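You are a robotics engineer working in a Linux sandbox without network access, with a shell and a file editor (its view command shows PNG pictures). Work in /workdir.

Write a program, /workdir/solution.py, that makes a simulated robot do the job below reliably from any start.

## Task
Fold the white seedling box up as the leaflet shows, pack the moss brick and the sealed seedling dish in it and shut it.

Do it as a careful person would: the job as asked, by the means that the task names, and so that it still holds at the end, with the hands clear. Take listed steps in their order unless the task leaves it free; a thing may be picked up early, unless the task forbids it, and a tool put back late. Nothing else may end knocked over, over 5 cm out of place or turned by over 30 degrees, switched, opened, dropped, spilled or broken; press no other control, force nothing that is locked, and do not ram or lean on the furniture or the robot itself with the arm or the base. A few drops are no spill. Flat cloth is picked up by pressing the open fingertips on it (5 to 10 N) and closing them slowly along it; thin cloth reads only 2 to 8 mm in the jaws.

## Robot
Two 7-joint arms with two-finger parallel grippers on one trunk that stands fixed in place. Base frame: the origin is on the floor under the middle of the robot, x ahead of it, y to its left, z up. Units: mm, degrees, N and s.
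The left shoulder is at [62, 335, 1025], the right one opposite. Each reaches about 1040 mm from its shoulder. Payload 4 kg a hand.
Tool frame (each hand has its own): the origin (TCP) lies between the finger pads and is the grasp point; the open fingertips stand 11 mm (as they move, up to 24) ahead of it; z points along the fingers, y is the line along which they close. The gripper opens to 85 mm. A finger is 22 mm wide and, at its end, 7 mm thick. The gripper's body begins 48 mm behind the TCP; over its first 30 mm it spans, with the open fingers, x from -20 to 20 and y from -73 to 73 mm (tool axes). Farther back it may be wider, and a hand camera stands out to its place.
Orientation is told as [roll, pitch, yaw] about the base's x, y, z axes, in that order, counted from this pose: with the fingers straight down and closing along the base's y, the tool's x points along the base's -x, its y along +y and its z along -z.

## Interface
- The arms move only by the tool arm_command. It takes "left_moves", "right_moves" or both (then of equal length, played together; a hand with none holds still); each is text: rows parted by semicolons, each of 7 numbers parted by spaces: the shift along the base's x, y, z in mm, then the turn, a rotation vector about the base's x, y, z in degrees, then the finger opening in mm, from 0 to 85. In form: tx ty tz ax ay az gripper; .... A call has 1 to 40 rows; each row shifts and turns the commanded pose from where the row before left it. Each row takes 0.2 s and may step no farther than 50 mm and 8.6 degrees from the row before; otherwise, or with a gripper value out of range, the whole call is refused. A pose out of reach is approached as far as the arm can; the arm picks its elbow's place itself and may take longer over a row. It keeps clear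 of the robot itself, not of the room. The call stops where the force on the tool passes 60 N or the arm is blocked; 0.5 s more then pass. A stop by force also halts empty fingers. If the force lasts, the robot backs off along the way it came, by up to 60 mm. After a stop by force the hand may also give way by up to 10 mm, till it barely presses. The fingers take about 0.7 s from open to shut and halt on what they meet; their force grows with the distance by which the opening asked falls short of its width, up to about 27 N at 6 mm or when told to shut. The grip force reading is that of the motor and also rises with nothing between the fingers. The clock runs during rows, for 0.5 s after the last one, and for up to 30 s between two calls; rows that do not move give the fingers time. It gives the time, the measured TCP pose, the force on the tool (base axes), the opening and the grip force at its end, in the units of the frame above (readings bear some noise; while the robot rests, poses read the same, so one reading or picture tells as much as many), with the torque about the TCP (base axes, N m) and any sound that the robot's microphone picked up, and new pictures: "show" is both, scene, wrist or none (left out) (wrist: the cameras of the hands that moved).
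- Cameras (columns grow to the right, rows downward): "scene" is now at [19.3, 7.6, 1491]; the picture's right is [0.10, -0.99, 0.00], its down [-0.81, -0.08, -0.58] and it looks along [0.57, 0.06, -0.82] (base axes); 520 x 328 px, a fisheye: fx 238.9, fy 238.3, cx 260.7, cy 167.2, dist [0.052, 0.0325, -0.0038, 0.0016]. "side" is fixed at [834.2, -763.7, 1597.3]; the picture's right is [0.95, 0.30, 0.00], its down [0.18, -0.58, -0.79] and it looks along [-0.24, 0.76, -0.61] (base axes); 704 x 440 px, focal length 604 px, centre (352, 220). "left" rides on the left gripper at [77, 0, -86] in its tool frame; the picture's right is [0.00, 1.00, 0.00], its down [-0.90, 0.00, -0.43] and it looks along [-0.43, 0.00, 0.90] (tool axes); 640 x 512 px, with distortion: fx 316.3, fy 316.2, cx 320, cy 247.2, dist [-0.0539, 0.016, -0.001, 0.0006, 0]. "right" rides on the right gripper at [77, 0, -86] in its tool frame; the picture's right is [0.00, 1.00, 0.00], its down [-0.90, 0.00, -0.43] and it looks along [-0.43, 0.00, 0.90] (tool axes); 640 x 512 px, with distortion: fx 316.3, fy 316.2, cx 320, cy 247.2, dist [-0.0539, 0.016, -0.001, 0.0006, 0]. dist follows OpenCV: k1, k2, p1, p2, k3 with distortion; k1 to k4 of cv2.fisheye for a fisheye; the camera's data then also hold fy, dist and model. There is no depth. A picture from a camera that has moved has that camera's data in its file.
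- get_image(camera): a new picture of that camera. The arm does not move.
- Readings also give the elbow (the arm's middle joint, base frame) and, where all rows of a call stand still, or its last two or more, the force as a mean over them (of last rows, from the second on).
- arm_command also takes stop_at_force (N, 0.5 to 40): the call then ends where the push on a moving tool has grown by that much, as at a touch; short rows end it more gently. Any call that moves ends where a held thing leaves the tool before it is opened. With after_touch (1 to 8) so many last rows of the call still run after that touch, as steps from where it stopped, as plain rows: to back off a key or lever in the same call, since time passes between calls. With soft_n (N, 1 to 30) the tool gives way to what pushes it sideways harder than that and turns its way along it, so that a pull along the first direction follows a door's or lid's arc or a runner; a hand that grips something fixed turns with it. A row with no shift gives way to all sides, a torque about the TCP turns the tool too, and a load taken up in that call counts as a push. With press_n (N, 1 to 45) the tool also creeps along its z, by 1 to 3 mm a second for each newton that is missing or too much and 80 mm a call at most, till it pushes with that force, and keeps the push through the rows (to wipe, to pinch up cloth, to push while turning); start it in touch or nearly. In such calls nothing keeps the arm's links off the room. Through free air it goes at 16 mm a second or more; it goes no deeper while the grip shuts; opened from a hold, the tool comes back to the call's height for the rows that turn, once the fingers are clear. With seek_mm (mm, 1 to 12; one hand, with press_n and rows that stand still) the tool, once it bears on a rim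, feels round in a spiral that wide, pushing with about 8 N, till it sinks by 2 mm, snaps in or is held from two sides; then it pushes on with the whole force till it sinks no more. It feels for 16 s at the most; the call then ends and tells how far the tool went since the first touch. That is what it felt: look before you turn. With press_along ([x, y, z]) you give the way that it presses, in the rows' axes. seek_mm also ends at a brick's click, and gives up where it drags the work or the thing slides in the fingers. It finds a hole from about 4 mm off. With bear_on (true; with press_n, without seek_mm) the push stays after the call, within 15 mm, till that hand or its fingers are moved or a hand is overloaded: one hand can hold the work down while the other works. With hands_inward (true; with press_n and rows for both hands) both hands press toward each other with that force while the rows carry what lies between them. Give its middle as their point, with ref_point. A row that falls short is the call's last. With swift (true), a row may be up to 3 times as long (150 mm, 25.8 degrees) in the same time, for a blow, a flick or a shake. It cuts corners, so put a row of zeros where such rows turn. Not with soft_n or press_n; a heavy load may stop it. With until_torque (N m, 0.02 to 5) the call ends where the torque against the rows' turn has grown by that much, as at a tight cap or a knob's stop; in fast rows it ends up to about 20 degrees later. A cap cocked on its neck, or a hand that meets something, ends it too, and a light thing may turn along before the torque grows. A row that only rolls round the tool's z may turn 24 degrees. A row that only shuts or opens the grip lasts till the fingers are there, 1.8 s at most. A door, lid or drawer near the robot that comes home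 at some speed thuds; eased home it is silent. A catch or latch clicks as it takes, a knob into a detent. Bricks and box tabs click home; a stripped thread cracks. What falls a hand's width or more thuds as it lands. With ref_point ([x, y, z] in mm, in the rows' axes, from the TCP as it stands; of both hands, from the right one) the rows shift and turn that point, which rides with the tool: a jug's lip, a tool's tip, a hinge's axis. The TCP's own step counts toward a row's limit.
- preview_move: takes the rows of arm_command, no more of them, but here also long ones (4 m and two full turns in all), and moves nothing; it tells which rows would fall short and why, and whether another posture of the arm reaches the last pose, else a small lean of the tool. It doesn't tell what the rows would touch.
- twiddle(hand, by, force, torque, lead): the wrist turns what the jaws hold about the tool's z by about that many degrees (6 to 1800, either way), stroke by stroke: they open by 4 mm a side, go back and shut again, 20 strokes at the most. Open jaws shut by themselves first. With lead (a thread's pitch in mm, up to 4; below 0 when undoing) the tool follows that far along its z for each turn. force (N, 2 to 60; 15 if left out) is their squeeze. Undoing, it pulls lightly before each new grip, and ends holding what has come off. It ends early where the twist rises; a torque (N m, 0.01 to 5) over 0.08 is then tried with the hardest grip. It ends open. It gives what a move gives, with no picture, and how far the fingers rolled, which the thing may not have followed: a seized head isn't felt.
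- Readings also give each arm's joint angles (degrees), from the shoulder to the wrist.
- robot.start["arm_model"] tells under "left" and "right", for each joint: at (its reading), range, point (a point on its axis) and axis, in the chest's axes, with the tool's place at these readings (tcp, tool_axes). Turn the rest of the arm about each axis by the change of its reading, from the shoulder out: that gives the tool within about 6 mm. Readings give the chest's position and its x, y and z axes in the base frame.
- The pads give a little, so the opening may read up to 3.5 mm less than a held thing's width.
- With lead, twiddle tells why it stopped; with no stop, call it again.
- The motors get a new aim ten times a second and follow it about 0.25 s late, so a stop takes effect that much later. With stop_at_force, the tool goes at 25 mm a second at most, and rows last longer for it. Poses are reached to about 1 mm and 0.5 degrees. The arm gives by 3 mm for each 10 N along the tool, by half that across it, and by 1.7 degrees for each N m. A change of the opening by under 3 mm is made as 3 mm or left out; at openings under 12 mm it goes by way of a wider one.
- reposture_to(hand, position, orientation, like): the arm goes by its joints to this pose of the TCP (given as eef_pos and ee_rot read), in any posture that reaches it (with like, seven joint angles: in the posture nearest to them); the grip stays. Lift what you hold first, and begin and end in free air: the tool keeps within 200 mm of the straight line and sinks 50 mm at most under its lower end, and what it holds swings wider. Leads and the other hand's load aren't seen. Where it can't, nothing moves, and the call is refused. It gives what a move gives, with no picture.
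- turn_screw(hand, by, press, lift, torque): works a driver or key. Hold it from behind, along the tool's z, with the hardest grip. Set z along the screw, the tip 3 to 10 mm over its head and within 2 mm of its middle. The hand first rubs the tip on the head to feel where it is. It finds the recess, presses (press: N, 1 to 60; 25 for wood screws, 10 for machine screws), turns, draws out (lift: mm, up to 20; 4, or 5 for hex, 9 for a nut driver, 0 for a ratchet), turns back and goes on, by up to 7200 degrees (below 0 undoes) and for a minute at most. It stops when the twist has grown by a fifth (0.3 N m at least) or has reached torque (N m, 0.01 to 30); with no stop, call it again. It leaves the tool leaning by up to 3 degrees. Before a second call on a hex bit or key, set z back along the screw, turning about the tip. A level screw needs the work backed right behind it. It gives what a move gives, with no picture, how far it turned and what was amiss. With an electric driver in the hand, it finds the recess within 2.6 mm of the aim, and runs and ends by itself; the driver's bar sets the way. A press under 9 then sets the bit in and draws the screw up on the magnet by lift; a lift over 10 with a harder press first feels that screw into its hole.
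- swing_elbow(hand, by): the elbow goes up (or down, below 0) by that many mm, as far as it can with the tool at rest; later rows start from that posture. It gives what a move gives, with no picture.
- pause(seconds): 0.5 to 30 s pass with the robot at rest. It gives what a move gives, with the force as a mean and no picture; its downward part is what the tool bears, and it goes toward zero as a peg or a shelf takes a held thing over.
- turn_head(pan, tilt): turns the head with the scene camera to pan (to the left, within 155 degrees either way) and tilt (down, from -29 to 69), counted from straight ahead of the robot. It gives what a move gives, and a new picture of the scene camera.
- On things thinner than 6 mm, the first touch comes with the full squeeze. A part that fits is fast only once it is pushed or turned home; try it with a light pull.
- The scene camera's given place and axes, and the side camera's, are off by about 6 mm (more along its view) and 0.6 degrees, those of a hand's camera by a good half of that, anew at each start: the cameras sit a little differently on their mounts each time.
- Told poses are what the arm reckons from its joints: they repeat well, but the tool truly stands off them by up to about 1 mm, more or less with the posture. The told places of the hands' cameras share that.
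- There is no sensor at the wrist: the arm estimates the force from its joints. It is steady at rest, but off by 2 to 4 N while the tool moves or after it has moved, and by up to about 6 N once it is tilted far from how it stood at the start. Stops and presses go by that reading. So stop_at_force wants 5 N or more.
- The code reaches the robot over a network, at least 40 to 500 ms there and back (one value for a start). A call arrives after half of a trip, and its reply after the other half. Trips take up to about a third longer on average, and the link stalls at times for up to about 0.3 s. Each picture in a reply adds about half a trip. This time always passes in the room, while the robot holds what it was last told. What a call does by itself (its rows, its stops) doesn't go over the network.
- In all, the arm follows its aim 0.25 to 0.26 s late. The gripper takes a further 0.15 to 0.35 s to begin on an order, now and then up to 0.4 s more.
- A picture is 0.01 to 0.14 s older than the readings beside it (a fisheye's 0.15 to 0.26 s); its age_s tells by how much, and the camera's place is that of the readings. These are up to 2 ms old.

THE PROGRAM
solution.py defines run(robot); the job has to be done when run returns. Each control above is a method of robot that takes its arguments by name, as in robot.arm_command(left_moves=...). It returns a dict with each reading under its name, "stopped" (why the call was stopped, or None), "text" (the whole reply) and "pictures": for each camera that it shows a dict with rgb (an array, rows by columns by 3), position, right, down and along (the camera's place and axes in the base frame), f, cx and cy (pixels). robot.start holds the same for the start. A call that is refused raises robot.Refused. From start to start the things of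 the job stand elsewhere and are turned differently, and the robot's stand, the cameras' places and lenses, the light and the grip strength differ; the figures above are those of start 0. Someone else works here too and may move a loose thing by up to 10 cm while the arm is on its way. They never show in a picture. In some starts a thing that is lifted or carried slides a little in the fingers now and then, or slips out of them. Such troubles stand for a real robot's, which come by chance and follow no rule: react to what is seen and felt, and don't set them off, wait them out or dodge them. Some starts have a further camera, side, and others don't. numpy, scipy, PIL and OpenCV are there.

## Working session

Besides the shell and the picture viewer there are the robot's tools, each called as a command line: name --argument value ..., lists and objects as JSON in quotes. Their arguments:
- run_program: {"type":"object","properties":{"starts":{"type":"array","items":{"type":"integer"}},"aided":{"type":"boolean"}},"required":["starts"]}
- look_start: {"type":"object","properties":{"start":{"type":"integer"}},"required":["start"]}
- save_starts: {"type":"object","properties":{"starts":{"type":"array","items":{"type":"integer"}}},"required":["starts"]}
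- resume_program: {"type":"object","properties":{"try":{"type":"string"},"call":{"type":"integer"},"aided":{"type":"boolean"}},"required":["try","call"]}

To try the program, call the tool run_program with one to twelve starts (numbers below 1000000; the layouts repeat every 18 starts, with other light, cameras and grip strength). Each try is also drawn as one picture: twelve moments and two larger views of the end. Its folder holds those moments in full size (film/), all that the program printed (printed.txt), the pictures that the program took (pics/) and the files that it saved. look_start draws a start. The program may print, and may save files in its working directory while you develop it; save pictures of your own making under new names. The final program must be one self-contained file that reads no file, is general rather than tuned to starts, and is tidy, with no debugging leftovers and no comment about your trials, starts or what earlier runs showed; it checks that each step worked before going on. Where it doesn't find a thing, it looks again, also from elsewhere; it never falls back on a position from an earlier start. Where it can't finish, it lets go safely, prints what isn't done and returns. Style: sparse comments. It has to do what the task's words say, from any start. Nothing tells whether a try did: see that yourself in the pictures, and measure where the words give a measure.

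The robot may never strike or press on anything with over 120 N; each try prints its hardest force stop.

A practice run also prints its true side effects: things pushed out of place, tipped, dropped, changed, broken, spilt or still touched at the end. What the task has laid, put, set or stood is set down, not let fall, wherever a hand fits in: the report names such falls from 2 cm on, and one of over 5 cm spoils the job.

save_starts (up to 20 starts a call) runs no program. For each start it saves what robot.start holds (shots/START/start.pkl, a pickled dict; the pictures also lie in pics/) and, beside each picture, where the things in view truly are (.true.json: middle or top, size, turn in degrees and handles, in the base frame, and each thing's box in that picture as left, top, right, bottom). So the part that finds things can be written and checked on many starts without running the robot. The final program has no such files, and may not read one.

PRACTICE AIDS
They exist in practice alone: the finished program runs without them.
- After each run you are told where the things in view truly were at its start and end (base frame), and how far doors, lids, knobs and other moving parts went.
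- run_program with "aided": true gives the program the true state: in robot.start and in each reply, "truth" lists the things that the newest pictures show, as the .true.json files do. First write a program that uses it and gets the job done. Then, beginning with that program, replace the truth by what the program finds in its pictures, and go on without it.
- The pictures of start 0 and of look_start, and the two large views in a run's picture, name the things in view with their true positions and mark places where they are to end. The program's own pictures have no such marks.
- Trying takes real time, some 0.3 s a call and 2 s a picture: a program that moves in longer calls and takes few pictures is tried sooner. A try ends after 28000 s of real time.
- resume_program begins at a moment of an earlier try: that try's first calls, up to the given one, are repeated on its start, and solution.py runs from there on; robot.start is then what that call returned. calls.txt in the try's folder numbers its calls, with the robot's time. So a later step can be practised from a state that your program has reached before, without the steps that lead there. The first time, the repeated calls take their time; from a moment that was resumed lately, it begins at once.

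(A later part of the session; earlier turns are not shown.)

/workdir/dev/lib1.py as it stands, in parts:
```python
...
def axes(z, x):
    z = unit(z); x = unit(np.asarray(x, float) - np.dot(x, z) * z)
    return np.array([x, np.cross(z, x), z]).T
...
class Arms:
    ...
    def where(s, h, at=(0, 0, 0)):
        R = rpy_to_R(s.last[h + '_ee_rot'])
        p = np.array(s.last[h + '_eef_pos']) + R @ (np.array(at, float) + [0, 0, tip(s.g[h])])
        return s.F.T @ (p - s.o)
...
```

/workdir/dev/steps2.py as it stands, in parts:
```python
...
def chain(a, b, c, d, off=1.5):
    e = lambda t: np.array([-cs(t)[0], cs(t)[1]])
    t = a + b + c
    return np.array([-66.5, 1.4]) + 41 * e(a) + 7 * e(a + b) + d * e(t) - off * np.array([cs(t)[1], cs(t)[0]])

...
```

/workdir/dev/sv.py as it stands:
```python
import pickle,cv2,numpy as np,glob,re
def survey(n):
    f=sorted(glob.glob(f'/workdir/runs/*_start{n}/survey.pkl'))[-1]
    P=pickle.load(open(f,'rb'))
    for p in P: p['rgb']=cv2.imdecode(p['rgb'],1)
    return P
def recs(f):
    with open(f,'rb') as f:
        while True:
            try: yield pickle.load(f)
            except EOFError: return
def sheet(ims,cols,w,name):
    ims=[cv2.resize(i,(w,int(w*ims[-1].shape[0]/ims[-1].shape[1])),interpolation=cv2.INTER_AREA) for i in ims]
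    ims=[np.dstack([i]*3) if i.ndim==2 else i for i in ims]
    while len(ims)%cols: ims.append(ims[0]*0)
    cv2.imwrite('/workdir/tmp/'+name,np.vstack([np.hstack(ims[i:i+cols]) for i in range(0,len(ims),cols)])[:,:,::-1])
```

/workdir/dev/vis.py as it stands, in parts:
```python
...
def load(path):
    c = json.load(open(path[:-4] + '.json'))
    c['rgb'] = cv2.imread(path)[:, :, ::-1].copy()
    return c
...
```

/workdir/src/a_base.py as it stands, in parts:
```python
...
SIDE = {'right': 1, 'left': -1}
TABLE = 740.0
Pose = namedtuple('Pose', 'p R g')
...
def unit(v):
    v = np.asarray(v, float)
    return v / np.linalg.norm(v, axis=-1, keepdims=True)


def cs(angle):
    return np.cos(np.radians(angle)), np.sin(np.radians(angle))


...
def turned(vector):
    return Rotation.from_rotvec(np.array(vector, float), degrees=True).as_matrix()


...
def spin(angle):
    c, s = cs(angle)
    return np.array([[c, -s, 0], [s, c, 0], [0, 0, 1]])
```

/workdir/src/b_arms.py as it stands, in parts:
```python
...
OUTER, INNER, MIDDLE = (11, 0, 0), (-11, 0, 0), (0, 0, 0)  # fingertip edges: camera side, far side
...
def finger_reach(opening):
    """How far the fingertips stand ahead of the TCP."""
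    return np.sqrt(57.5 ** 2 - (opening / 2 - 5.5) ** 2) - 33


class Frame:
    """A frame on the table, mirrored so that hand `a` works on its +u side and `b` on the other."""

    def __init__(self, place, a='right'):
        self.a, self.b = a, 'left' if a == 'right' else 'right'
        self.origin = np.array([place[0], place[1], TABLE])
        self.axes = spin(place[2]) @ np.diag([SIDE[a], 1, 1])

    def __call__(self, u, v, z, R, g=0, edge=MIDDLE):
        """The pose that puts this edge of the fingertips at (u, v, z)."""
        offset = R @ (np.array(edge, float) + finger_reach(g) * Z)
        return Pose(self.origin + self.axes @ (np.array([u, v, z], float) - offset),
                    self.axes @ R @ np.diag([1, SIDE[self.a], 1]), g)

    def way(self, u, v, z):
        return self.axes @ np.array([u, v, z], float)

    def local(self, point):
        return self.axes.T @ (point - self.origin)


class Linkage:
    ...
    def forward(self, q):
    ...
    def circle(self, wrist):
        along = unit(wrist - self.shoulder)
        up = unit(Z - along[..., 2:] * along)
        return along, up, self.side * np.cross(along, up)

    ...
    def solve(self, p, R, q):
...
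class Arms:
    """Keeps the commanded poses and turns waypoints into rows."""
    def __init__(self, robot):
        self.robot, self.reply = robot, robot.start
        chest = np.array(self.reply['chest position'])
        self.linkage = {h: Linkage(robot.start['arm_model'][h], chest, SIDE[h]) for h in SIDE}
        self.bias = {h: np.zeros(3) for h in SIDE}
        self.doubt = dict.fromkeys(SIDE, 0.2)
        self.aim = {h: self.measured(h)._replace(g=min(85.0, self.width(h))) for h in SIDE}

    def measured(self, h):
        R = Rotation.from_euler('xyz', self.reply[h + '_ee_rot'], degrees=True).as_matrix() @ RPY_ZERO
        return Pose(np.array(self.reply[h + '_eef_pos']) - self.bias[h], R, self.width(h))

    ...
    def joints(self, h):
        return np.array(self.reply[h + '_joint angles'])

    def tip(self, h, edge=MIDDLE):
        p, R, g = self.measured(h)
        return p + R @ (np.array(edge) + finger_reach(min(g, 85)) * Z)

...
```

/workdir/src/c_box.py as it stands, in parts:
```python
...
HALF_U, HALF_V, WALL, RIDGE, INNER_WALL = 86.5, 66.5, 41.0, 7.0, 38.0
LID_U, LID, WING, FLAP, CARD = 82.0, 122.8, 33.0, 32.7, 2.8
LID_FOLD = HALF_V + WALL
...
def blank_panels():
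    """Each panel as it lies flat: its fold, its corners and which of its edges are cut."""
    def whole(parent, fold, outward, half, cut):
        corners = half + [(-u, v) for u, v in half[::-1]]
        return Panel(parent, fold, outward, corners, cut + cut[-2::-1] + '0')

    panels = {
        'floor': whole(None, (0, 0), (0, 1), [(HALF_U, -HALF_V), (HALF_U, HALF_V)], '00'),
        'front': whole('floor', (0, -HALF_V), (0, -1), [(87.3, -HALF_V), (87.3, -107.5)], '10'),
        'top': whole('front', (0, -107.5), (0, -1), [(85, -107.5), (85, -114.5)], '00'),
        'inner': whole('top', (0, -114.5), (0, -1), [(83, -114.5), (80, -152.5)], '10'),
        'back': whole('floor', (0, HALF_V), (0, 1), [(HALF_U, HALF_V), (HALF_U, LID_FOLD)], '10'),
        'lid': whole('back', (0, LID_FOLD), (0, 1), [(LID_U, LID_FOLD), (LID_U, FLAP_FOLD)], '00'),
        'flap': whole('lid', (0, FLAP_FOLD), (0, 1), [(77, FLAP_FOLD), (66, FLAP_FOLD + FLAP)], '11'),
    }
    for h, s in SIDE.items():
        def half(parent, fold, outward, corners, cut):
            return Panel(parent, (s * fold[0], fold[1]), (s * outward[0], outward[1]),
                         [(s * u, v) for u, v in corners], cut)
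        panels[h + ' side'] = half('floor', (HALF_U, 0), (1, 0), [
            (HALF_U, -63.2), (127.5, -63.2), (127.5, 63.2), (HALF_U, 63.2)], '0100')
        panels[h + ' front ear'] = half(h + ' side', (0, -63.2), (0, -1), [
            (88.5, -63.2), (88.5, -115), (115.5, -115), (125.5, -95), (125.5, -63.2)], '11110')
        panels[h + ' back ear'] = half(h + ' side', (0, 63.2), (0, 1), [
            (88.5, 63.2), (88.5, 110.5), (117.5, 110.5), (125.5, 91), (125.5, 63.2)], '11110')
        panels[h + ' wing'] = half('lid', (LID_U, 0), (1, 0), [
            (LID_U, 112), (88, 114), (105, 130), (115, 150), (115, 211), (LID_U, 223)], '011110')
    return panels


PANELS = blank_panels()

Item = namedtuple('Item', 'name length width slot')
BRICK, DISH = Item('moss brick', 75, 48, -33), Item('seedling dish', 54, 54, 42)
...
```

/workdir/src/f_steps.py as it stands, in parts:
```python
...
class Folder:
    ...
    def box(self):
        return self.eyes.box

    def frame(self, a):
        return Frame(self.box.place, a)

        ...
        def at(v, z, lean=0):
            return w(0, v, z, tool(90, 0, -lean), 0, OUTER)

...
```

```bash
cd /workdir && python3 - <<'E'
s=open('src/c_box.py').read()
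i=s.index("Item = namedtuple")
s=s[:i].rstrip('\n')+'''
NAMES = list(PANELS)
HINGES = NAMES[1:]
SLOTS = [[(s * u, v) for u, v in ((29.5, -62.5), (66, -62.5), (66, -58), (29.5, -58))] for s in (-1, 1)]

Item = namedtuple('Item', 'name length width slot')
BRICK, DISH = Item('moss brick', 75, 48, -33), Item('seedling dish', 54, 54, 42)
ITEM_HEIGHT = 17


def sides_of(corners):
    """Start, end and outward normal of each side of a convex polygon."""
    start = np.c_[corners, np.zeros(len(corners))]
    end = np.roll(start, -1, axis=0)
    normal = unit(np.cross(end - start, Z))
    return start, end, normal * np.sign(((start - start.mean(0)) * normal).sum(1, keepdims=True))


def edge_samples(spacing=5):
    """Points along all edges: panel, place, outward normal, and the panel across the fold (-1 cut, -2 slot)."""
    rows = []

    def add(k, start, end, normal, across):
        length = np.linalg.norm(end - start)
        n = max(1, round((length - 4) / spacing))
        rows.extend((k, start + (end - start) * (2 + (length - 4) * (i + 0.5) / n) / length, normal, across) for i in range(n))

    for k, (name, panel) in enumerate(PANELS.items()):
        for start, end, normal, cut in zip(*sides_of(panel.corners), panel.cut):
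            folds = [j for j, (other, p) in enumerate(PANELS.items()) if p.parent and name in (other, p.parent)
                     and max(abs((q[:2] - p.fold) @ p.outward) for q in (start, end)) < 0.1]
            if cut == '1':
                add(k, start, end, normal, -1)
            elif folds:
                add(k, start, end, normal, folds[0] if folds[0] != k else NAMES.index(panel.parent))
    for slot in SLOTS:
        for start, end, normal in zip(*sides_of(slot)):
            add(0, start, end, -normal, -2)
    return [np.array(column) for column in zip(*rows)]


def half_planes():
    planes = np.zeros((len(PANELS), 6, 3))
    for k, panel in enumerate(PANELS.values()):
        start, _, normal = sides_of(panel.corners)
        planes[k, :len(start)] = np.c_[normal[:, :2], -(start * normal).sum(1)]
    return planes


def family(name):
    """The panel and all that hang on it."""
    return [name] + [kin for child, panel in PANELS.items() if panel.parent == name for kin in family(child)]


EDGE_PANEL, EDGE_POINT, EDGE_NORMAL, EDGE_ACROSS = edge_samples()
HALF_PLANES = half_planes()


class Box:
    """Where the box is and how far each panel is folded. Tipped, it lies on its back wall."""

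    def __init__(self, place, angle=None, tipped=False):
        self.place = np.array(place, float)
        self.angle = dict(angle or dict.fromkeys(HINGES, 0.0))
        self.tipped = tipped

    def but(self, place=None, angle=()):
        return Box(self.place if place is None else place, {**self.angle, **dict(angle)}, self.tipped)

    def least(self, ending):
        return min(angle for name, angle in self.angle.items() if name.endswith(ending))

    def frames(self):
        """For each panel, the turn and shift that take its flat mid-plane to the base frame."""
        frames = {'floor': np.eye(4)}
        for name in HINGES:
            parent, fold, outward = PANELS[name][:3]
            (c, s), out, hinge = cs(self.angle[name]), np.r_[outward, 0], np.eye(4)
            hinge[:3, :3] += (c - 1) * (np.outer(out, out) + np.outer(Z, Z)) + s * (np.outer(Z, out) - np.outer(out, Z))
            hinge[:3, 3] = (np.eye(3) - hinge[:3, :3])[:, :2] @ fold
            frames[name] = frames[parent] @ hinge
        base = np.eye(4)
        base[:3] = np.c_[spin(self.place[2]), [*self.place[:2], TABLE + CARD / 2]]
        if self.tipped:
            base = base @ np.linalg.inv(frames['back'])
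        T = base @ np.array(list(frames.values()))
        return T[:, :3, :3], T[:, :3, 3]
'''
open('src/c_box.py','w').write(s)
E
cat > src/d_vision.py <<'E'


# ---------------------------------------------------------------- pictures

CELL = 4
MAP_X, MAP_Y = np.meshgrid(np.arange(100, 1040, CELL), np.arange(-760, 760, CELL), indexing='ij')
MAP = np.dstack([MAP_X, MAP_Y, np.full(MAP_X.shape, TABLE)])


def blur(image, sigma):
    return cv2.GaussianBlur(image, (0, 0), sigma)


def sample(image, pixels):
    flat = np.float32(pixels).reshape(-1, 2)
    grid = np.pad(flat, ((0, -len(flat) % 1000 or 1000), (0, 0))).reshape(-1, 1000, 2)
    values = cv2.remap(image, grid, None, cv2.INTER_LINEAR, borderMode=cv2.BORDER_REPLICATE)
    return values.reshape(-1, *image.shape[2:])[:len(flat)].reshape(*pixels.shape[:-1], *image.shape[2:])


def steps(white, sigma):
    """The direction and relative height of the steps up in an image."""
    smooth = np.log(blur(white, sigma))
    return np.dstack(np.gradient(smooth)[::-1]) * np.float32(2.5 * sigma)


class View:
    """A picture and its camera. `spheres` (x, y, z, radius) stand for the arms, which hide what is behind them."""

    def __init__(self, name, picture, spheres, mount=np.zeros(6)):
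        self.name, self.picture = name, picture
        self.rgb = picture['rgb'].astype(np.float32)
        self.white = np.maximum(self.rgb @ np.float32([-0.3, 0.4, 0.9]), 0) + 15
        self.remount(mount)
        self.spheres = spheres[np.linalg.norm(spheres[:, :3] - self.eye, axis=1) > spheres[:, 3] + 5]
        self.slopes = {}

    def remount(self, mount):
        """Correct the told camera by a shift and a turn in its own axes."""
        told = np.array([self.picture[key] for key in ('right', 'down', 'along')])
        self.eye, self.axes = self.picture['position'] + mount[:3] @ told, turned(mount[3:]) @ told

    def pixels(self, points):
        c, k = self.picture, self.picture['dist']
        x, y, z = np.moveaxis((points - self.eye) @ self.axes.T, -1, 0)
        if c['model'] == 'fisheye':
            r = np.hypot(x, y) + 1e-9
            t = np.arctan2(r, z)
            scale = t * np.polyval([*k[3::-1], 1], t * t) / r
            a, b = x * scale, y * scale
        else:
            x, y = x / np.maximum(z, 1), y / np.maximum(z, 1)
            r2 = np.minimum(x * x + y * y, 4)
            scale = np.polyval([k[4], k[1], k[0], 1], r2) + 2 * k[2] * y + 2 * k[3] * x
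            a, b = x * scale + k[3] * r2, y * scale + k[2] * r2
        return np.stack([c['cx'] + c['f'] * a, c['cy'] + c['fy'] * b], -1)

    def inside(self, pixels):
        return np.all((pixels > 5) & (pixels < np.array(self.white.shape[::-1]) - 6), -1)

    def shows(self, points):
        ray, centres = points - self.eye, self.spheres[:, :3] - self.eye
        length = np.linalg.norm(ray, axis=-1, keepdims=True)
        along = (ray / length) @ centres.T
        foot = np.clip(along, 0, length)
        gap = (centres ** 2).sum(1) - 2 * foot * along + foot ** 2
        return self.inside(self.pixels(points)) & np.all(gap > self.spheres[:, 3] ** 2, -1)

    def scale(self, point):
        """Pixels to a millimetre at this point."""
        return self.picture['f'] / np.linalg.norm(point - self.eye, axis=-1)

    def support(self, pixels, outward, sigma):
        """From 0 to 1: how clearly the picture turns darker there in this direction."""
        sigma = max(1, round(sigma))
        if sigma not in self.slopes:
            self.slopes[sigma] = steps(self.white, sigma)
        slope = sample(self.slopes[sigma], pixels)
        across = -(slope * outward).sum(-1)
        along = np.abs(slope[..., 0] * outward[..., 1] - slope[..., 1] * outward[..., 0])
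        return np.tanh(np.maximum(across - along, 0) / 0.25) * self.inside(pixels)

    def edge_near(self, pixels, outward, reach):
        """The nearest step from white to darker along each direction, and whether there is one."""
        offsets = np.arange(-reach - 2, reach + 2.1, 0.5)
        along = outward[:, None, None, ::-1] * [1, -1] * np.array([-2, -1, 0, 1, 2])[:, None]
        line = sample(self.white, (pixels[:, None] + offsets[:, None] * outward[:, None])[:, :, None] + along).mean(2)
        drop = -ndimage.gaussian_filter1d(line, 1.6, order=1, mode='nearest') * 6 / line.max(1, keepdims=True)
        peak = (drop >= np.roll(drop, 1, 1)) & (drop >= np.roll(drop, -1, 1)) & (np.abs(offsets) <= reach)
        merit = np.where(peak, np.minimum(drop, 0.3) * (1 - 0.5 * np.abs(offsets) / reach), 0)
        rows, best = np.arange(len(pixels)), merit.argmax(1).clip(1, len(offsets) - 2)
        before, top, after = (drop[rows, best + d] for d in (-1, 0, 1))
        shift = offsets[best] + 0.25 * (before - after) / np.minimum(before - 2 * top + after, -1e-6)
        return pixels + shift[:, None] * outward, merit[rows, best] > 0.045


# ---------------------------------------------------------------- fitting the box

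Edges = namedtuple('Edges', 'panel local points pixels outward')


def card_along(frames, eye, points):
    """For each point and panel, where the ray to the point meets the panel: 1 is at the point."""
    R, t = frames
    start, way = np.einsum('kji,kj->ki', R, eye - t), np.einsum('kji,nj->nki', R, points - eye)
    share = -start[:, 2] / np.where(way[..., 2] == 0, 1e-9, way[..., 2])
    hit = start + share[..., None] * way
    hit[..., 2] = 1
    return np.where((np.einsum('nki,kei->nke', hit, HALF_PLANES) < 0.7).all(2) & (share > 0), share, np.inf)


def edges_in(view, box, names=NAMES):
    """The edge points of these panels at which the picture should turn from white to darker."""
    R, t = frames = box.frames()
    chosen = np.isin(EDGE_PANEL, [NAMES.index(name) for name in names])
    k, local, normal, across = (column[chosen] for column in (EDGE_PANEL, EDGE_POINT, EDGE_NORMAL, EDGE_ACROSS))
    face = np.sign(((view.eye - t) * R[:, :, 2]).sum(1))
    fold = across >= 0
    local = local + CARD / 2 * (face[k, None] * Z + 0.7 * fold[:, None] * normal)
    points, out = np.einsum('nij,nj->ni', R[k], local) + t[k], np.einsum('nij,nj->ni', R[k], normal)
    sight, scale = unit(view.eye - points), view.scale(points)
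    tangent = np.cross(out, R[k, :, 2])
    beyond = np.cross(tangent, sight)
    beyond = unit(beyond * np.sign((beyond * out).sum(1, keepdims=True) + 1e-9))

    own = np.arange(len(NAMES)) == k[:, None]
    hidden = (~own & (card_along(frames, view.eye, points) < 1 - 3 * scale[:, None] / view.picture['f'])).any(1)
    alone = np.isinf(card_along(frames, view.eye, points + 3 * beyond)).all(1)
    cut_shows = ~fold & (CARD * (sight * out).sum(1) * scale > 0.9)
    convex = (face[k] < 0) & ((R[k, :, 2] * R[across, :, 2]).sum(1) < 0.6)
    shaded = (face[across] < 0) & (R[k, 2, 2] < R[across, 2, 2] - 0.6)
    usable = np.where(fold, convex & (alone | shaded), alone | cut_shows | (across == -2))
    usable &= ~hidden & view.shows(points) & (np.linalg.norm(np.cross(tangent, sight), axis=1) > 0.4)

    pixels = view.pixels(points)
    run = unit(view.pixels(points + tangent) - pixels + 1e-9)
    outward = run[:, ::-1] * [1, -1]
    outward *= np.sign(((view.pixels(points + beyond) - pixels) * outward).sum(1, keepdims=True))
    return Edges(*(column[usable] for column in (k, local, points, pixels, outward)))


def middle(box):
    return np.r_[box.place[:2], TABLE] + spin(box.place[2]) @ (150 * Y if box.tipped else 0 * Y)


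def search_place(views, box, reach=14):
    """The place nearby at which the box's edges are best seen."""
    line, centre = np.arange(-reach, reach + 1, 2), middle(box)
    shifts = np.stack(np.meshgrid(line, line, [0]), -1).reshape(-1, 3)
    turns = np.arange(-reach / 2, reach / 2 + 0.1, 1)
    merit = -((shifts ** 2).sum(1) + 4 * turns[:, None] ** 2) / 100
    for view in views:
        edges = edges_in(view, box)
        points, outward = edges.points[::2], edges.outward[::2]
        for row, turn in zip(merit, turns):
            moved = (points - centre) @ spin(turn).T + centre + shifts[:, None]
            row += view.support(view.pixels(moved), outward, 1.4 * view.scale(centre)).sum(1)
    i, j = np.unravel_index(merit.argmax(), merit.shape)
    origin = centre + shifts[j] + spin(turns[i]) @ (np.r_[box.place[:2], TABLE] - centre)
    return box.but([*origin[:2], box.place[2] + turns[i]])


def search_angle(views, box, name, low, high):
    """The angle of one fold at which the panels that it swings are best seen."""
    names = family(name)
    if name == 'back' and box.tipped:
        names = [other for other in NAMES if other not in names]
    angles = np.arange(max(low, 0), high + 1, 1 if name in ('back', 'lid') else 2.5)
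    merit = -np.minimum(np.abs(angles - box.angle[name]) / 15, 1.5)
    for i, angle in enumerate(angles):
        for view in views:
            edges = edges_in(view, box.but(angle={name: angle}), names)
            merit[i] += (view.support(edges.pixels, edges.outward, 1.4 * view.scale(middle(box))) - 0.35).sum()
    return box.but(angle={name: angles[merit.argmax()]})


def least_squares(residuals, x):
    """A few robust Gauss-Newton steps. `residuals` gives the misses of measurements and of priors."""
    for _ in range(4):
        misses, priors = residuals(x)
        now = np.r_[misses, priors]
        J = np.array([(np.concatenate(residuals(x + 0.01 * d)) - now) / 0.01 for d in np.eye(len(x))]).T
        weight = np.r_[1 / (1 + misses ** 2), np.ones(len(priors))]
        x = x - np.linalg.solve(J.T @ (J * weight[:, None]), J.T @ (weight * now))
    return x


def refine(views, box, mounts=None, reaches=(4, 2.5)):
    """Fit the place and the folds to the edges found nearby; with `mounts`, the cameras' mounts instead of the folds."""
    hinges = [] if mounts else HINGES
    first = np.r_[box.place, [box.angle[name] for name in hinges]]
    slack = np.r_[10, 10, 5, [0.3 if box.angle[name] < 6 else 2 for name in hinges]]
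    x = first
    if mounts:
        x = np.r_[first, np.ravel(list(mounts.values())), np.zeros(3 * len(views))]
        first = np.r_[first, np.zeros(len(x) - 3)]
        slack = np.r_[slack, np.ravel([MOUNT_SLACK[name] for name in mounts]), np.full(3 * len(views), 0.15)]

    def unpack(x):
        if mounts:
            mounts.update(zip(mounts, x[3:].reshape(-1, 3)[:2 * len(mounts)].reshape(-1, 6)))
            for view, sway in zip(views, x[-3 * len(views):].reshape(-1, 3)):
                view.remount(mounts[view.name] + np.r_[sway, 0, 0, 0])
        return box.but(x[:3], zip(hinges, x[3:]))

    def residuals(x):
        R, t = unpack(x).frames()
        misses = [((view.pixels(np.einsum('nij,nj->ni', R[e.panel], e.local) + t[e.panel]) - seen) * e.outward).sum(1)[found]
                  / max(1, 0.8 * view.scale(middle(box))) for view, e, seen, found in matches]
        return np.concatenate(misses), (x - first) / slack

    for reach in reaches:
        matches, now = [], unpack(x)
        for view in views:
            edges = edges_in(view, now)
            matches.append((view, edges, *view.edge_near(edges.pixels, edges.outward, max(2, reach * view.scale(middle(box))))))
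        x = least_squares(residuals, x)
    return unpack(x)


MOUNT_SLACK = {'scene': [2, 2, 3, 0.2, 0.2, 0.2], **dict.fromkeys(SIDE, [1, 1, 1.5, 0.1, 0.1, 0.1])}


def evidence(views, box):
    """For each panel, how many of its edge points should show, and how many do."""
    due, seen = np.zeros((2, len(NAMES)))
    for view in views:
        edges = edges_in(view, box)
        found = view.edge_near(edges.pixels, edges.outward, max(1.5, 1.5 * view.scale(middle(box))))[1]
        due += np.bincount(edges.panel, minlength=len(NAMES))
        seen += np.bincount(edges.panel[found], minlength=len(NAMES))
    return due, seen


def search_map(view, box):
    """The place anywhere on the table at which the box's lower edges are best seen."""
    slope = steps(sample(view.white, view.pixels(MAP)), 1.3) * view.shows(MAP)[..., None]
    slope *= np.tanh(np.linalg.norm(slope, axis=2, keepdims=True) / 0.2) / (np.linalg.norm(slope, axis=2, keepdims=True) + 1e-6)
    best, half = (-np.inf,), 72
    for yaw in range(-180, 180, 3):
        edges = edges_in(view.unmasked(), box.but([*box.place[:2], yaw]))
        ray = edges.points - view.eye
        feet = (view.eye + ray * (TABLE - view.eye[2]) / ray[:, 2:])[:, :2]
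        along = np.linalg.solve(np.stack([view.pixels(np.c_[feet, np.full(len(feet), TABLE)] + d) - edges.pixels for d in (X, Y)], 2),
                                (edges.outward[:, ::-1] * [1, -1])[..., None])[..., 0]
        outward = unit(along[:, ::-1] * [1, -1])
        cells = np.round((feet - box.place[:2]) / CELL).astype(int).clip(-half, half) + half
        merit = 0
        for axis in (0, 1):
            kernel = np.zeros((2 * half + 1,) * 2, np.float32)
            np.add.at(kernel, tuple(cells.T), -outward[:, axis])
            merit = merit + cv2.filter2D(slope[..., 1 - axis], -1, kernel, borderType=cv2.BORDER_CONSTANT)
        i = np.unravel_index(merit.argmax(), merit.shape)
        best = max(best, (merit[i] / len(feet), MAP_X[i], MAP_Y[i], yaw))
    return best
E
python3 - <<'E'
s=open('/workdir/src/b_arms.py').read()
s=s.replace('''class Frame:''','''def hand_spheres(pose):
    """The gripper, its camera and the wrist as rows of x, y, z, radius."""
    p, R, g = pose
    tip, half = finger_reach(min(g, 85)), g / 2
    chains = [[(0, s * (half + 3), tip - 4, 12), (0, s * (half + 8), tip - 38, 15), (0, s * (half / 3 + 42), -62, 23)] for s in (-1, 1)]
    chains += [[(0, 0, -80, 36), (0, 0, -190, 48), (0, 0, -310, 55)]]
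    spheres = np.vstack([np.linspace(a, b, 4) for chain in chains for a, b in zip(chain, chain[1:])] + [(84, 0, -98, 27)])
    return np.c_[p + spheres[:, :3] @ R.T, spheres[:, 3]]


class Frame:''',1)
s=s.replace('''    def tip(self, h, edge=MIDDLE):''','''    def spheres(self):
        spheres = []
        for h in SIDE:
            shoulder, elbow, wrist = np.c_[self.linkage[h].forward(self.joints(h))[2][1::2], [60, 60, 55]]
            spheres += [hand_spheres(self.measured(h)), np.linspace(shoulder, elbow, 7), np.linspace(elbow, wrist, 6)]
        return np.vstack(spheres)

    def tip(self, h, edge=MIDDLE):''',1)
open('/workdir/src/b_arms.py','w').write(s)
E
cat >> dev/sv.py <<'E'
def lib():
    import types
    src=''.join(open(f).read() for f in sorted(glob.glob('/workdir/src/[a-g]_*.py')))
    open('/workdir/tmp/lib_all.py','w').write(src)
    import sys; sys.path.insert(0,'/workdir/tmp'); import lib_all; return lib_all
TRUE={0:(496,175,-43),1:(604,85,77),2:(450,-210,-100),3:(434,136,-75),4:(535,-4,-8),5:(435,-34,-76),6:(493,127,106),7:(413,76,-58),8:(419,98,-78),9:(417,98,-89),10:(423,139,-52),11:(498,238,-63),12:(451,204,-21),13:(478,129,-78),14:(516,142,-24),15:(420,136,-107),16:(383,-232,-115),17:(589,48,-42)}
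SURV=[19,20,22,24,7,29,12,33,16]
def arms_of(M,n):
    class R: pass
    r=R(); r.start=pickle.load(open(f'/workdir/shots/{n%18}/start.pkl','rb')); return M.Arms(r)
def survey_views(M,n):
    A=arms_of(M,n); V=[]
    for p in survey(n):
        S=[]
        for h in M.SIDE:
            sh,e,w=np.c_[A.linkage[h].forward(p['joints'][h])[2][1::2],[60,60,55]]
            S+=[M.hand_spheres(M.Pose(*p['hands'][h])),np.linspace(sh,e,7),np.linspace(e,w,6)]
        V.append(M.View(p['name'],p,np.vstack(S)))
    return V
def draw(M,view,box,s=1,reach=1.5):
    im=cv2.resize(view.picture['rgb'],None,fx=s,fy=s,interpolation=cv2.INTER_CUBIC)
    e=M.edges_in(view,box)
    if len(e.pixels):
        q,f=view.edge_near(e.pixels,e.outward,max(1.5,reach*view.scale(M.middle(box))))
        for p,ok in zip(e.pixels,f): cv2.circle(im,tuple(np.round(((p+.5)*s-.5)*16).astype(int)),22,(0,200,0) if ok else (255,0,0),-1,cv2.LINE_AA,4)
    return im
np.set_printoptions(precision=2,suppress=True,linewidth=200)
E
cat > tmp/cal.py <<'E'
import sys,time; sys.path.insert(0,'/workdir/dev')
from sv import *
M=lib()
for n in SURV:
    V=survey_views(M,n); t0=time.time()
    true=np.array(TRUE[n%18],float); box=M.Box(true+[4,-3,1])
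    single=[M.refine([v],M.search_place([v],box)).place-true for v in V[3:]]
    mounts={k:np.zeros(6) for k in ('left','right','scene')}
    W=V[:1]+V[3:]
    b=M.refine(W,M.Box(true+np.mean(single,0)),mounts,(14,8,4,2))
    for v in V: v.remount(mounts[v.name])
    after=np.array([M.refine([v],b).place-b.place for v in W])
    due,seen=M.evidence(W,b)
    print(n,'err',b.place-true,'raw',np.abs(single).max(0),'after',np.abs(after[1:]).max(0),after[0],'%.2f'%(seen.sum()/due.sum()),'%.1fs'%(time.time()-t0))
    print('    ',mounts['left'],mounts['right'])
    if n==int(sys.argv[1]): sheet([draw(M,v,b) for v in (V[0],V[3],V[4],V[8])],2,640,'a.png')
E
python3 tmp/cal.py 7
```

```text
19 err [-0.39 -0.21  0.06] raw [3.49 3.39 0.43] after [1.06 0.58 0.07] [-0.1  -0.18 -0.29] 0.98 3.7s
     [-1.22  1.62 -2.75  0.07  0.19  0.2 ] [ 0.51 -0.61  5.76  0.14  0.22 -0.3 ]
20 err [-0.21 -0.67  0.03] raw [3.41 3.94 0.18] after [0.96 1.4  0.05] [-0.38  0.03  0.14] 0.94 3.9s
     [-1.02  0.02 -0.95  0.21  0.07 -0.06] [ 0.58 -1.69 -5.07  0.3  -0.25 -0.02]
22 err [ 1.21 -0.59  0.4 ] raw [2.79 2.88 0.47] after [0.68 0.54 0.09] [-0.22  0.15 -0.06] 1.00 4.0s
     [ 0.84  1.25 -1.06  0.15 -0.08  0.14] [ 0.5   0.72 -1.85 -0.1  -0.03 -0.05]
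24 err [-0.26 -0.58  0.23] raw [3.89 5.11 0.38] after [0.55 1.07 0.04] [ 0.3  -0.11 -0.2 ] 0.98 4.0s
     [-3.05 -1.01 -1.56 -0.04  0.13 -0.05] [-1.16  1.84  4.08  0.09  0.13 -0.02]
7 err [ 0.01 -0.09  0.25] raw [5.69 7.29 0.39] after [0.72 0.69 0.05] [-0.36 -0.28  0.06] 0.99 4.1s
     [ 2.2   1.38  3.28 -0.15 -0.08  0.2 ] [-2.95  3.55  5.25  0.07  0.23 -0.06]
29 err [-0.66  1.04  0.34] raw [6.95 4.74 0.38] after [0.56 0.31 0.04] [ 0.02 -0.02  0.06] 1.00 3.5s
     [-0.52 -1.08 -1.08 -0.3  -0.01  0.07] [-4.03 -2.26 -0.1  -0.37  0.1   0.06]
12 err [ 0.24  0.8  -0.17] raw [5.43 3.96 0.67] after [0.63 0.76 0.05] [-0.03 -0.29  0.11] 0.99 3.4s
     [-2.62  2.29 -5.51  0.12  0.28  0.07] [-0.94  0.31  4.69  0.12 -0.13  0.06]
33 err [-0.31 -0.21 -0.5 ] raw [6.31 5.06 0.79] after [0.83 0.57 0.05] [ 0.41 -0.06 -0.06] 0.97 4.0s
     [-2.45  0.87  4.35 -0.08  0.27 -0.02] [ 2.35 -0.09  4.86 -0.08 -0.29  0.12]
16 err [ 0.06 -0.26  0.14] raw [3.91 4.46 0.28] after [0.52 0.74 0.05] [-0.23  0.32 -0.07] 0.99 3.5s
     [ 0.09  2.18  0.3   0.29  0.02 -0.02] [-0.87 -0.29  1.08  0.13  0.16 -0.02]
```

View /workdir/tmp/a.png

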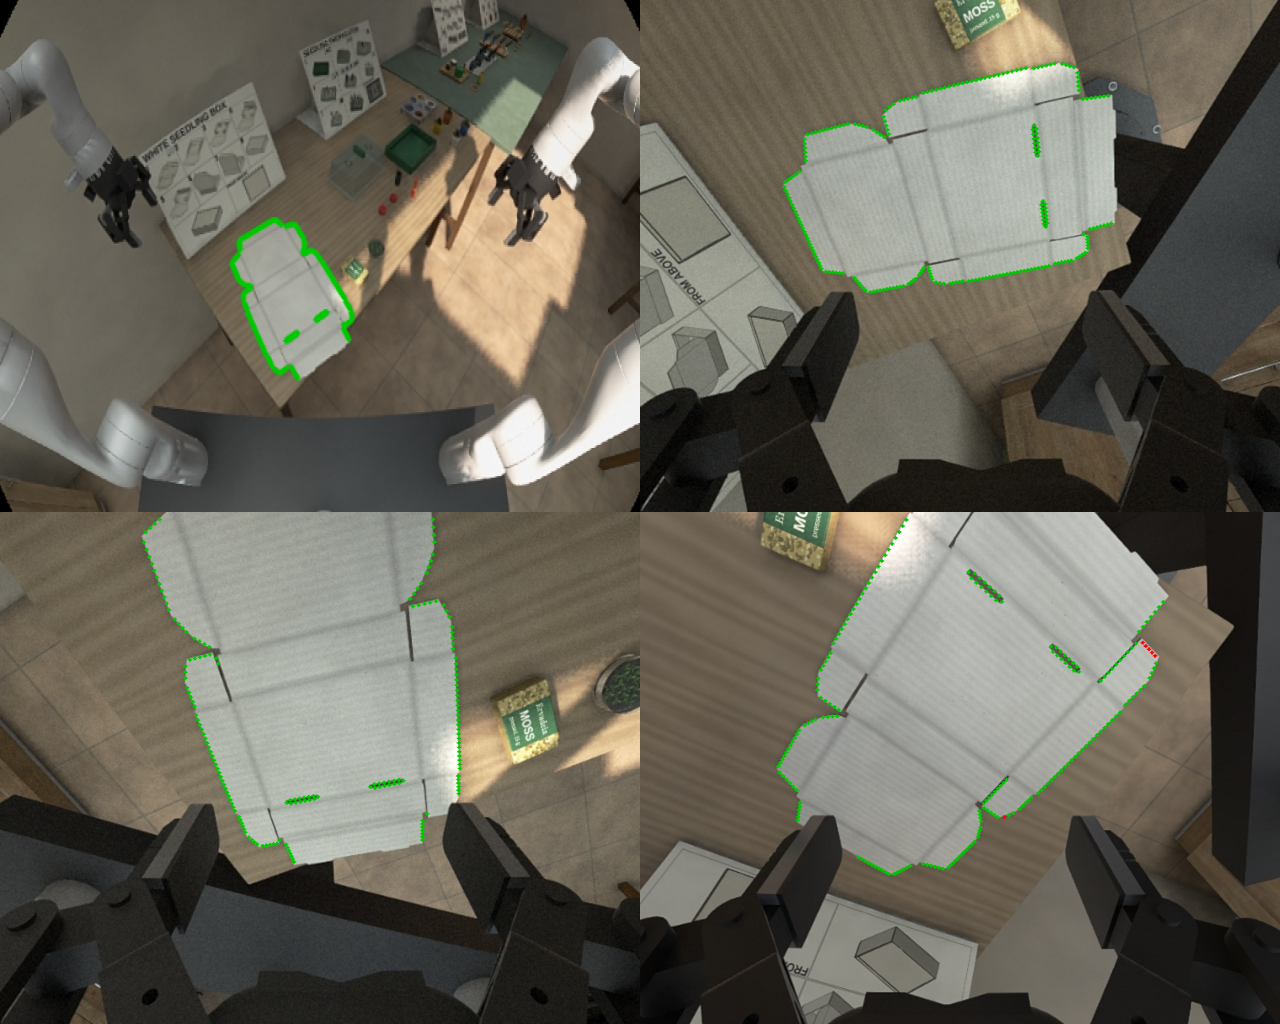

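```bash
cd /workdir && python3 - <<'E'
s=open('src/c_box.py').read()
s=s.replace("[(83, -114.5), (80, -152.5)], '10')","[(83, -114.5), (80, -152.5)], '11')")
s=s.replace('''    return [np.array(column) for column in zip(*rows)]
''','''    panel, point, normal, across = (np.array(column) for column in zip(*rows))
    point[(point[:, 1] < -152) & (np.abs(np.abs(point[:, 0]) - 47) < 17), 1] -= TAB
    return panel, point, normal, across
''')
s=s.replace("LID_U, LID, WING, FLAP, CARD = 82.0, 122.8, 33.0, 32.7, 2.8","LID_U, LID, WING, FLAP, TAB, CARD = 82.0, 122.8, 33.0, 32.7, 3.0, 2.8")
open('src/c_box.py','w').write(s)
E
cat >> dev/sv.py <<'E'
def calibrated(M,n):
    V=survey_views(M,n); f=f'/workdir/tmp/cal{n}.pkl'
    import os
    if not os.path.exists(f):
        mounts={k:np.zeros(6) for k in ('left','right','scene')}
        b=M.refine(V[:1]+V[3:],M.Box(TRUE[n%18]),mounts,(14,8,4,2)); pickle.dump((mounts,b.place),open(f,'wb'))
    mounts,pl=pickle.load(open(f,'rb'))
    for v in V: v.remount(mounts[v.name])
    return V,M.Box(pl)
def up(im): return np.ascontiguousarray(im[::-1,::-1])
E
cat > tmp/o.py <<'E'
import sys,time; sys.path.insert(0,'/workdir/dev')
from sv import *
M=lib(); ims=[]
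for n in SURV:
    V,b=calibrated(M,n)
    O=[M.sample(v.rgb,v.pixels(M.MAP))*v.shows(M.MAP)[...,None] for v in V]
    ims.append(up(np.clip(O[0]*1.2,0,255).astype(np.uint8)))
sheet(ims,3,520,'a.png')
E
python3 tmp/o.py
```

```text
(no output)
```

View /workdir/tmp/a.png

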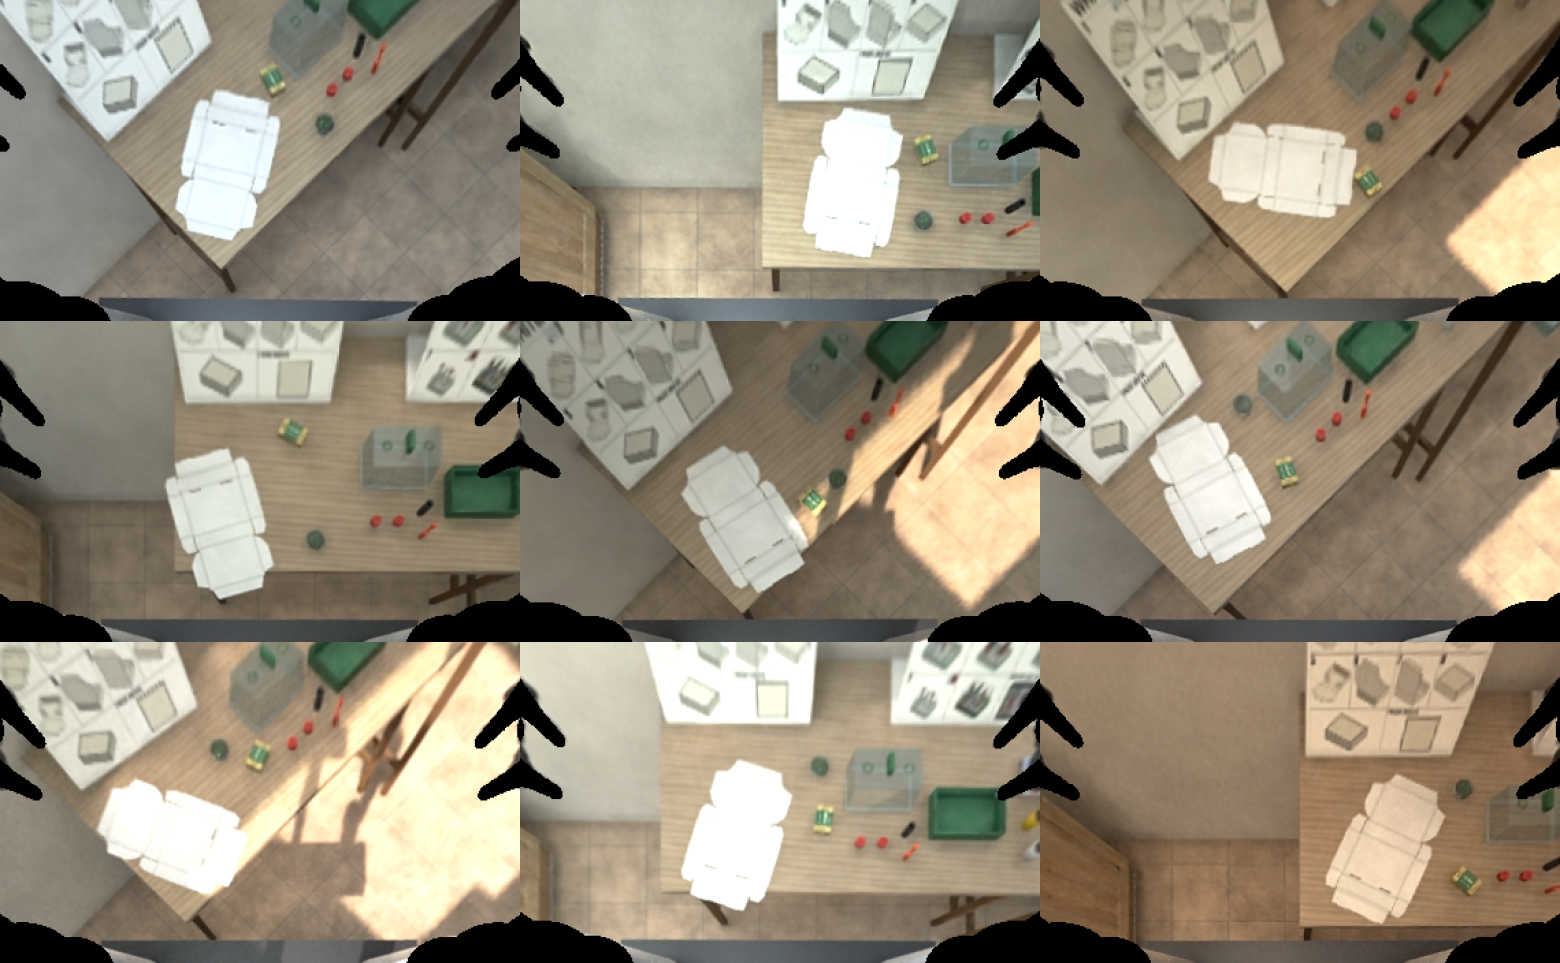

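```bash
cd /workdir && cat > tmp/o.py <<'E'
import sys,time; sys.path.insert(0,'/workdir/dev')
from sv import *
M=lib(); ims=[]
for n in SURV:
    V,b=calibrated(M,n)
    S=0;Q=0;N=0
    for v in V:
        ok=v.shows(M.MAP).astype(np.float32)
        g=np.log(M.sample(M.blur(v.rgb.sum(2)+30,1.0),v.pixels(M.MAP)))
        g=M.blur(g,0.7)-M.blur(g,2.0)
        u=np.dstack(np.gradient(g)); u=u/np.sqrt((u**2).sum(2,keepdims=True)+0.3*M.blur((u**2).sum(2),1.5)[...,None]+1e-8)*ok[...,None]
        S=S+u;Q=Q+(u**2).sum(2);N=N+ok
    c=M.blur((S**2).sum(2)-Q,1.5)/np.maximum(M.blur(Q*np.maximum(N-1,0),1.5),1e-3)
    im=cv2.applyColorMap(np.clip(c*255,0,255).astype(np.uint8),cv2.COLORMAP_JET)[:,:,::-1].copy(); im[N<2]=0
    ims.append(up(im))
sheet(ims,3,520,'a.png')
E
python3 tmp/o.py
```

```text
(no output)
```

View /workdir/tmp/a.png

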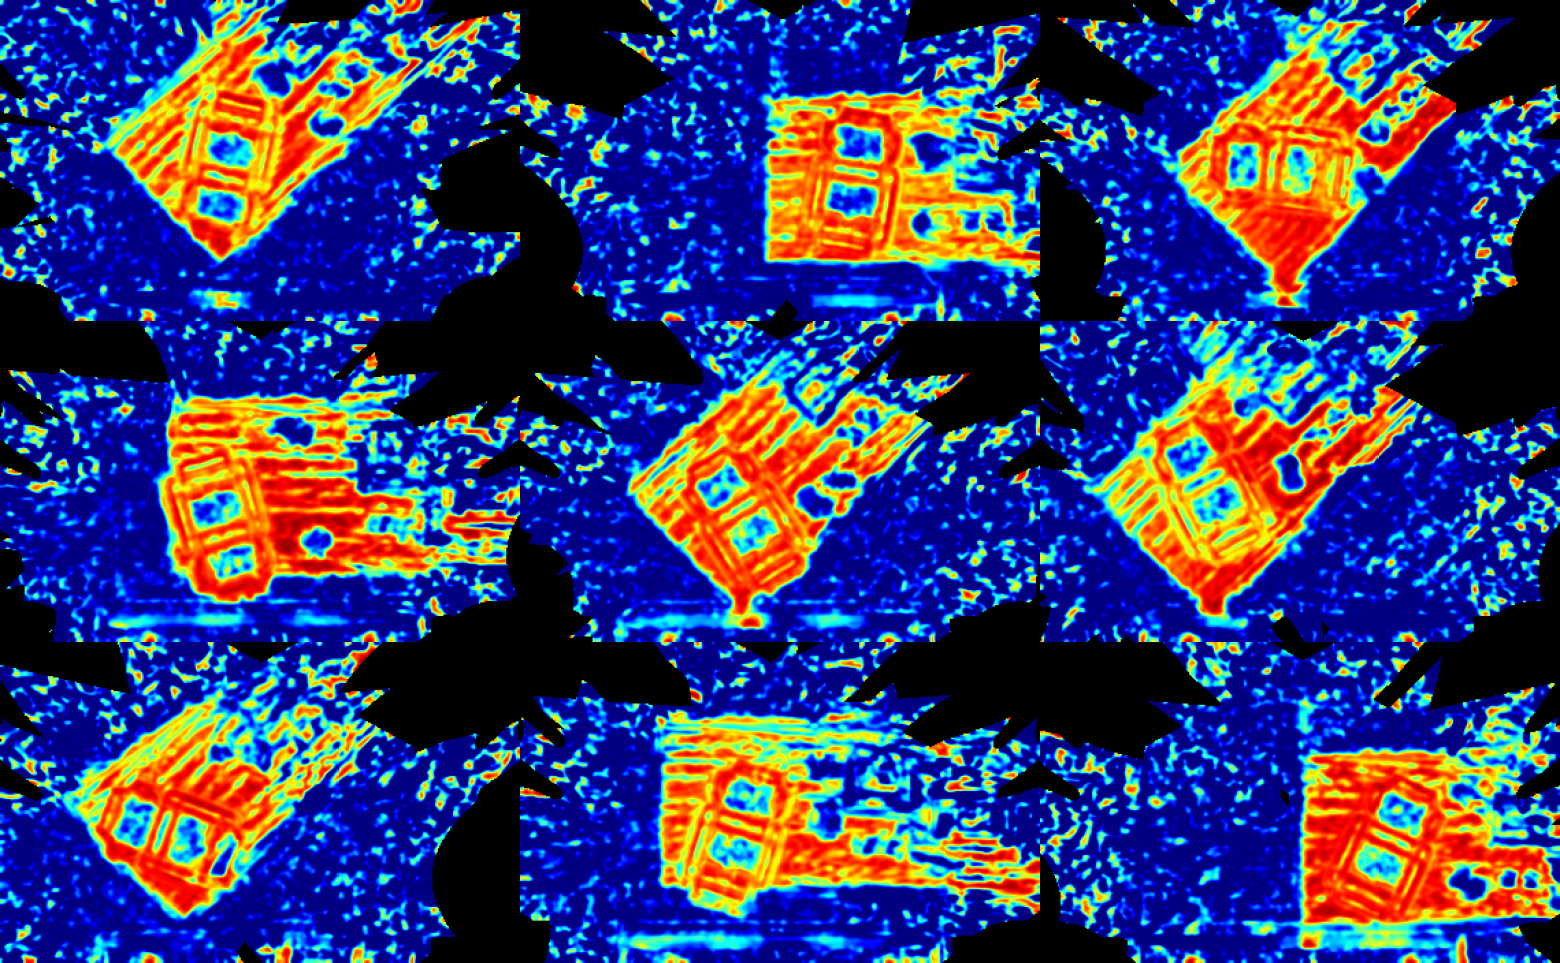

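```bash
cd /workdir && cat > tmp/o.py <<'E'
import sys,time; sys.path.insert(0,'/workdir/dev')
from sv import *
M=lib(); rows=[]
for n in SURV:
    V,b=calibrated(M,n); T=V[-1].picture['things']; row=[]
    for k in ('moss brick','sealed seedling dish'):
        c=np.r_[T[k]['centre'][:2],757]; yaw=T[k]['yaw']
        g=np.stack(np.meshgrid(np.arange(-65,65),np.arange(65,-65,-1),[0]),-1)[:,:,0]@M.spin(yaw).T+c
        W=[v for v in V[1:] if v.shows(c[None])[0]]; W=[V[0]]+sorted(W,key=lambda v:-v.scale(c))[:4]
        row+=[np.clip(M.sample(v.rgb,v.pixels(g)),0,255).astype(np.uint8) for v in W]+[np.zeros((130,130,3),np.uint8)]*(5-len(W))
    rows+=row
sheet(rows,10,130,'a.png')
E
python3 tmp/o.py
```

```text
(no output)
```

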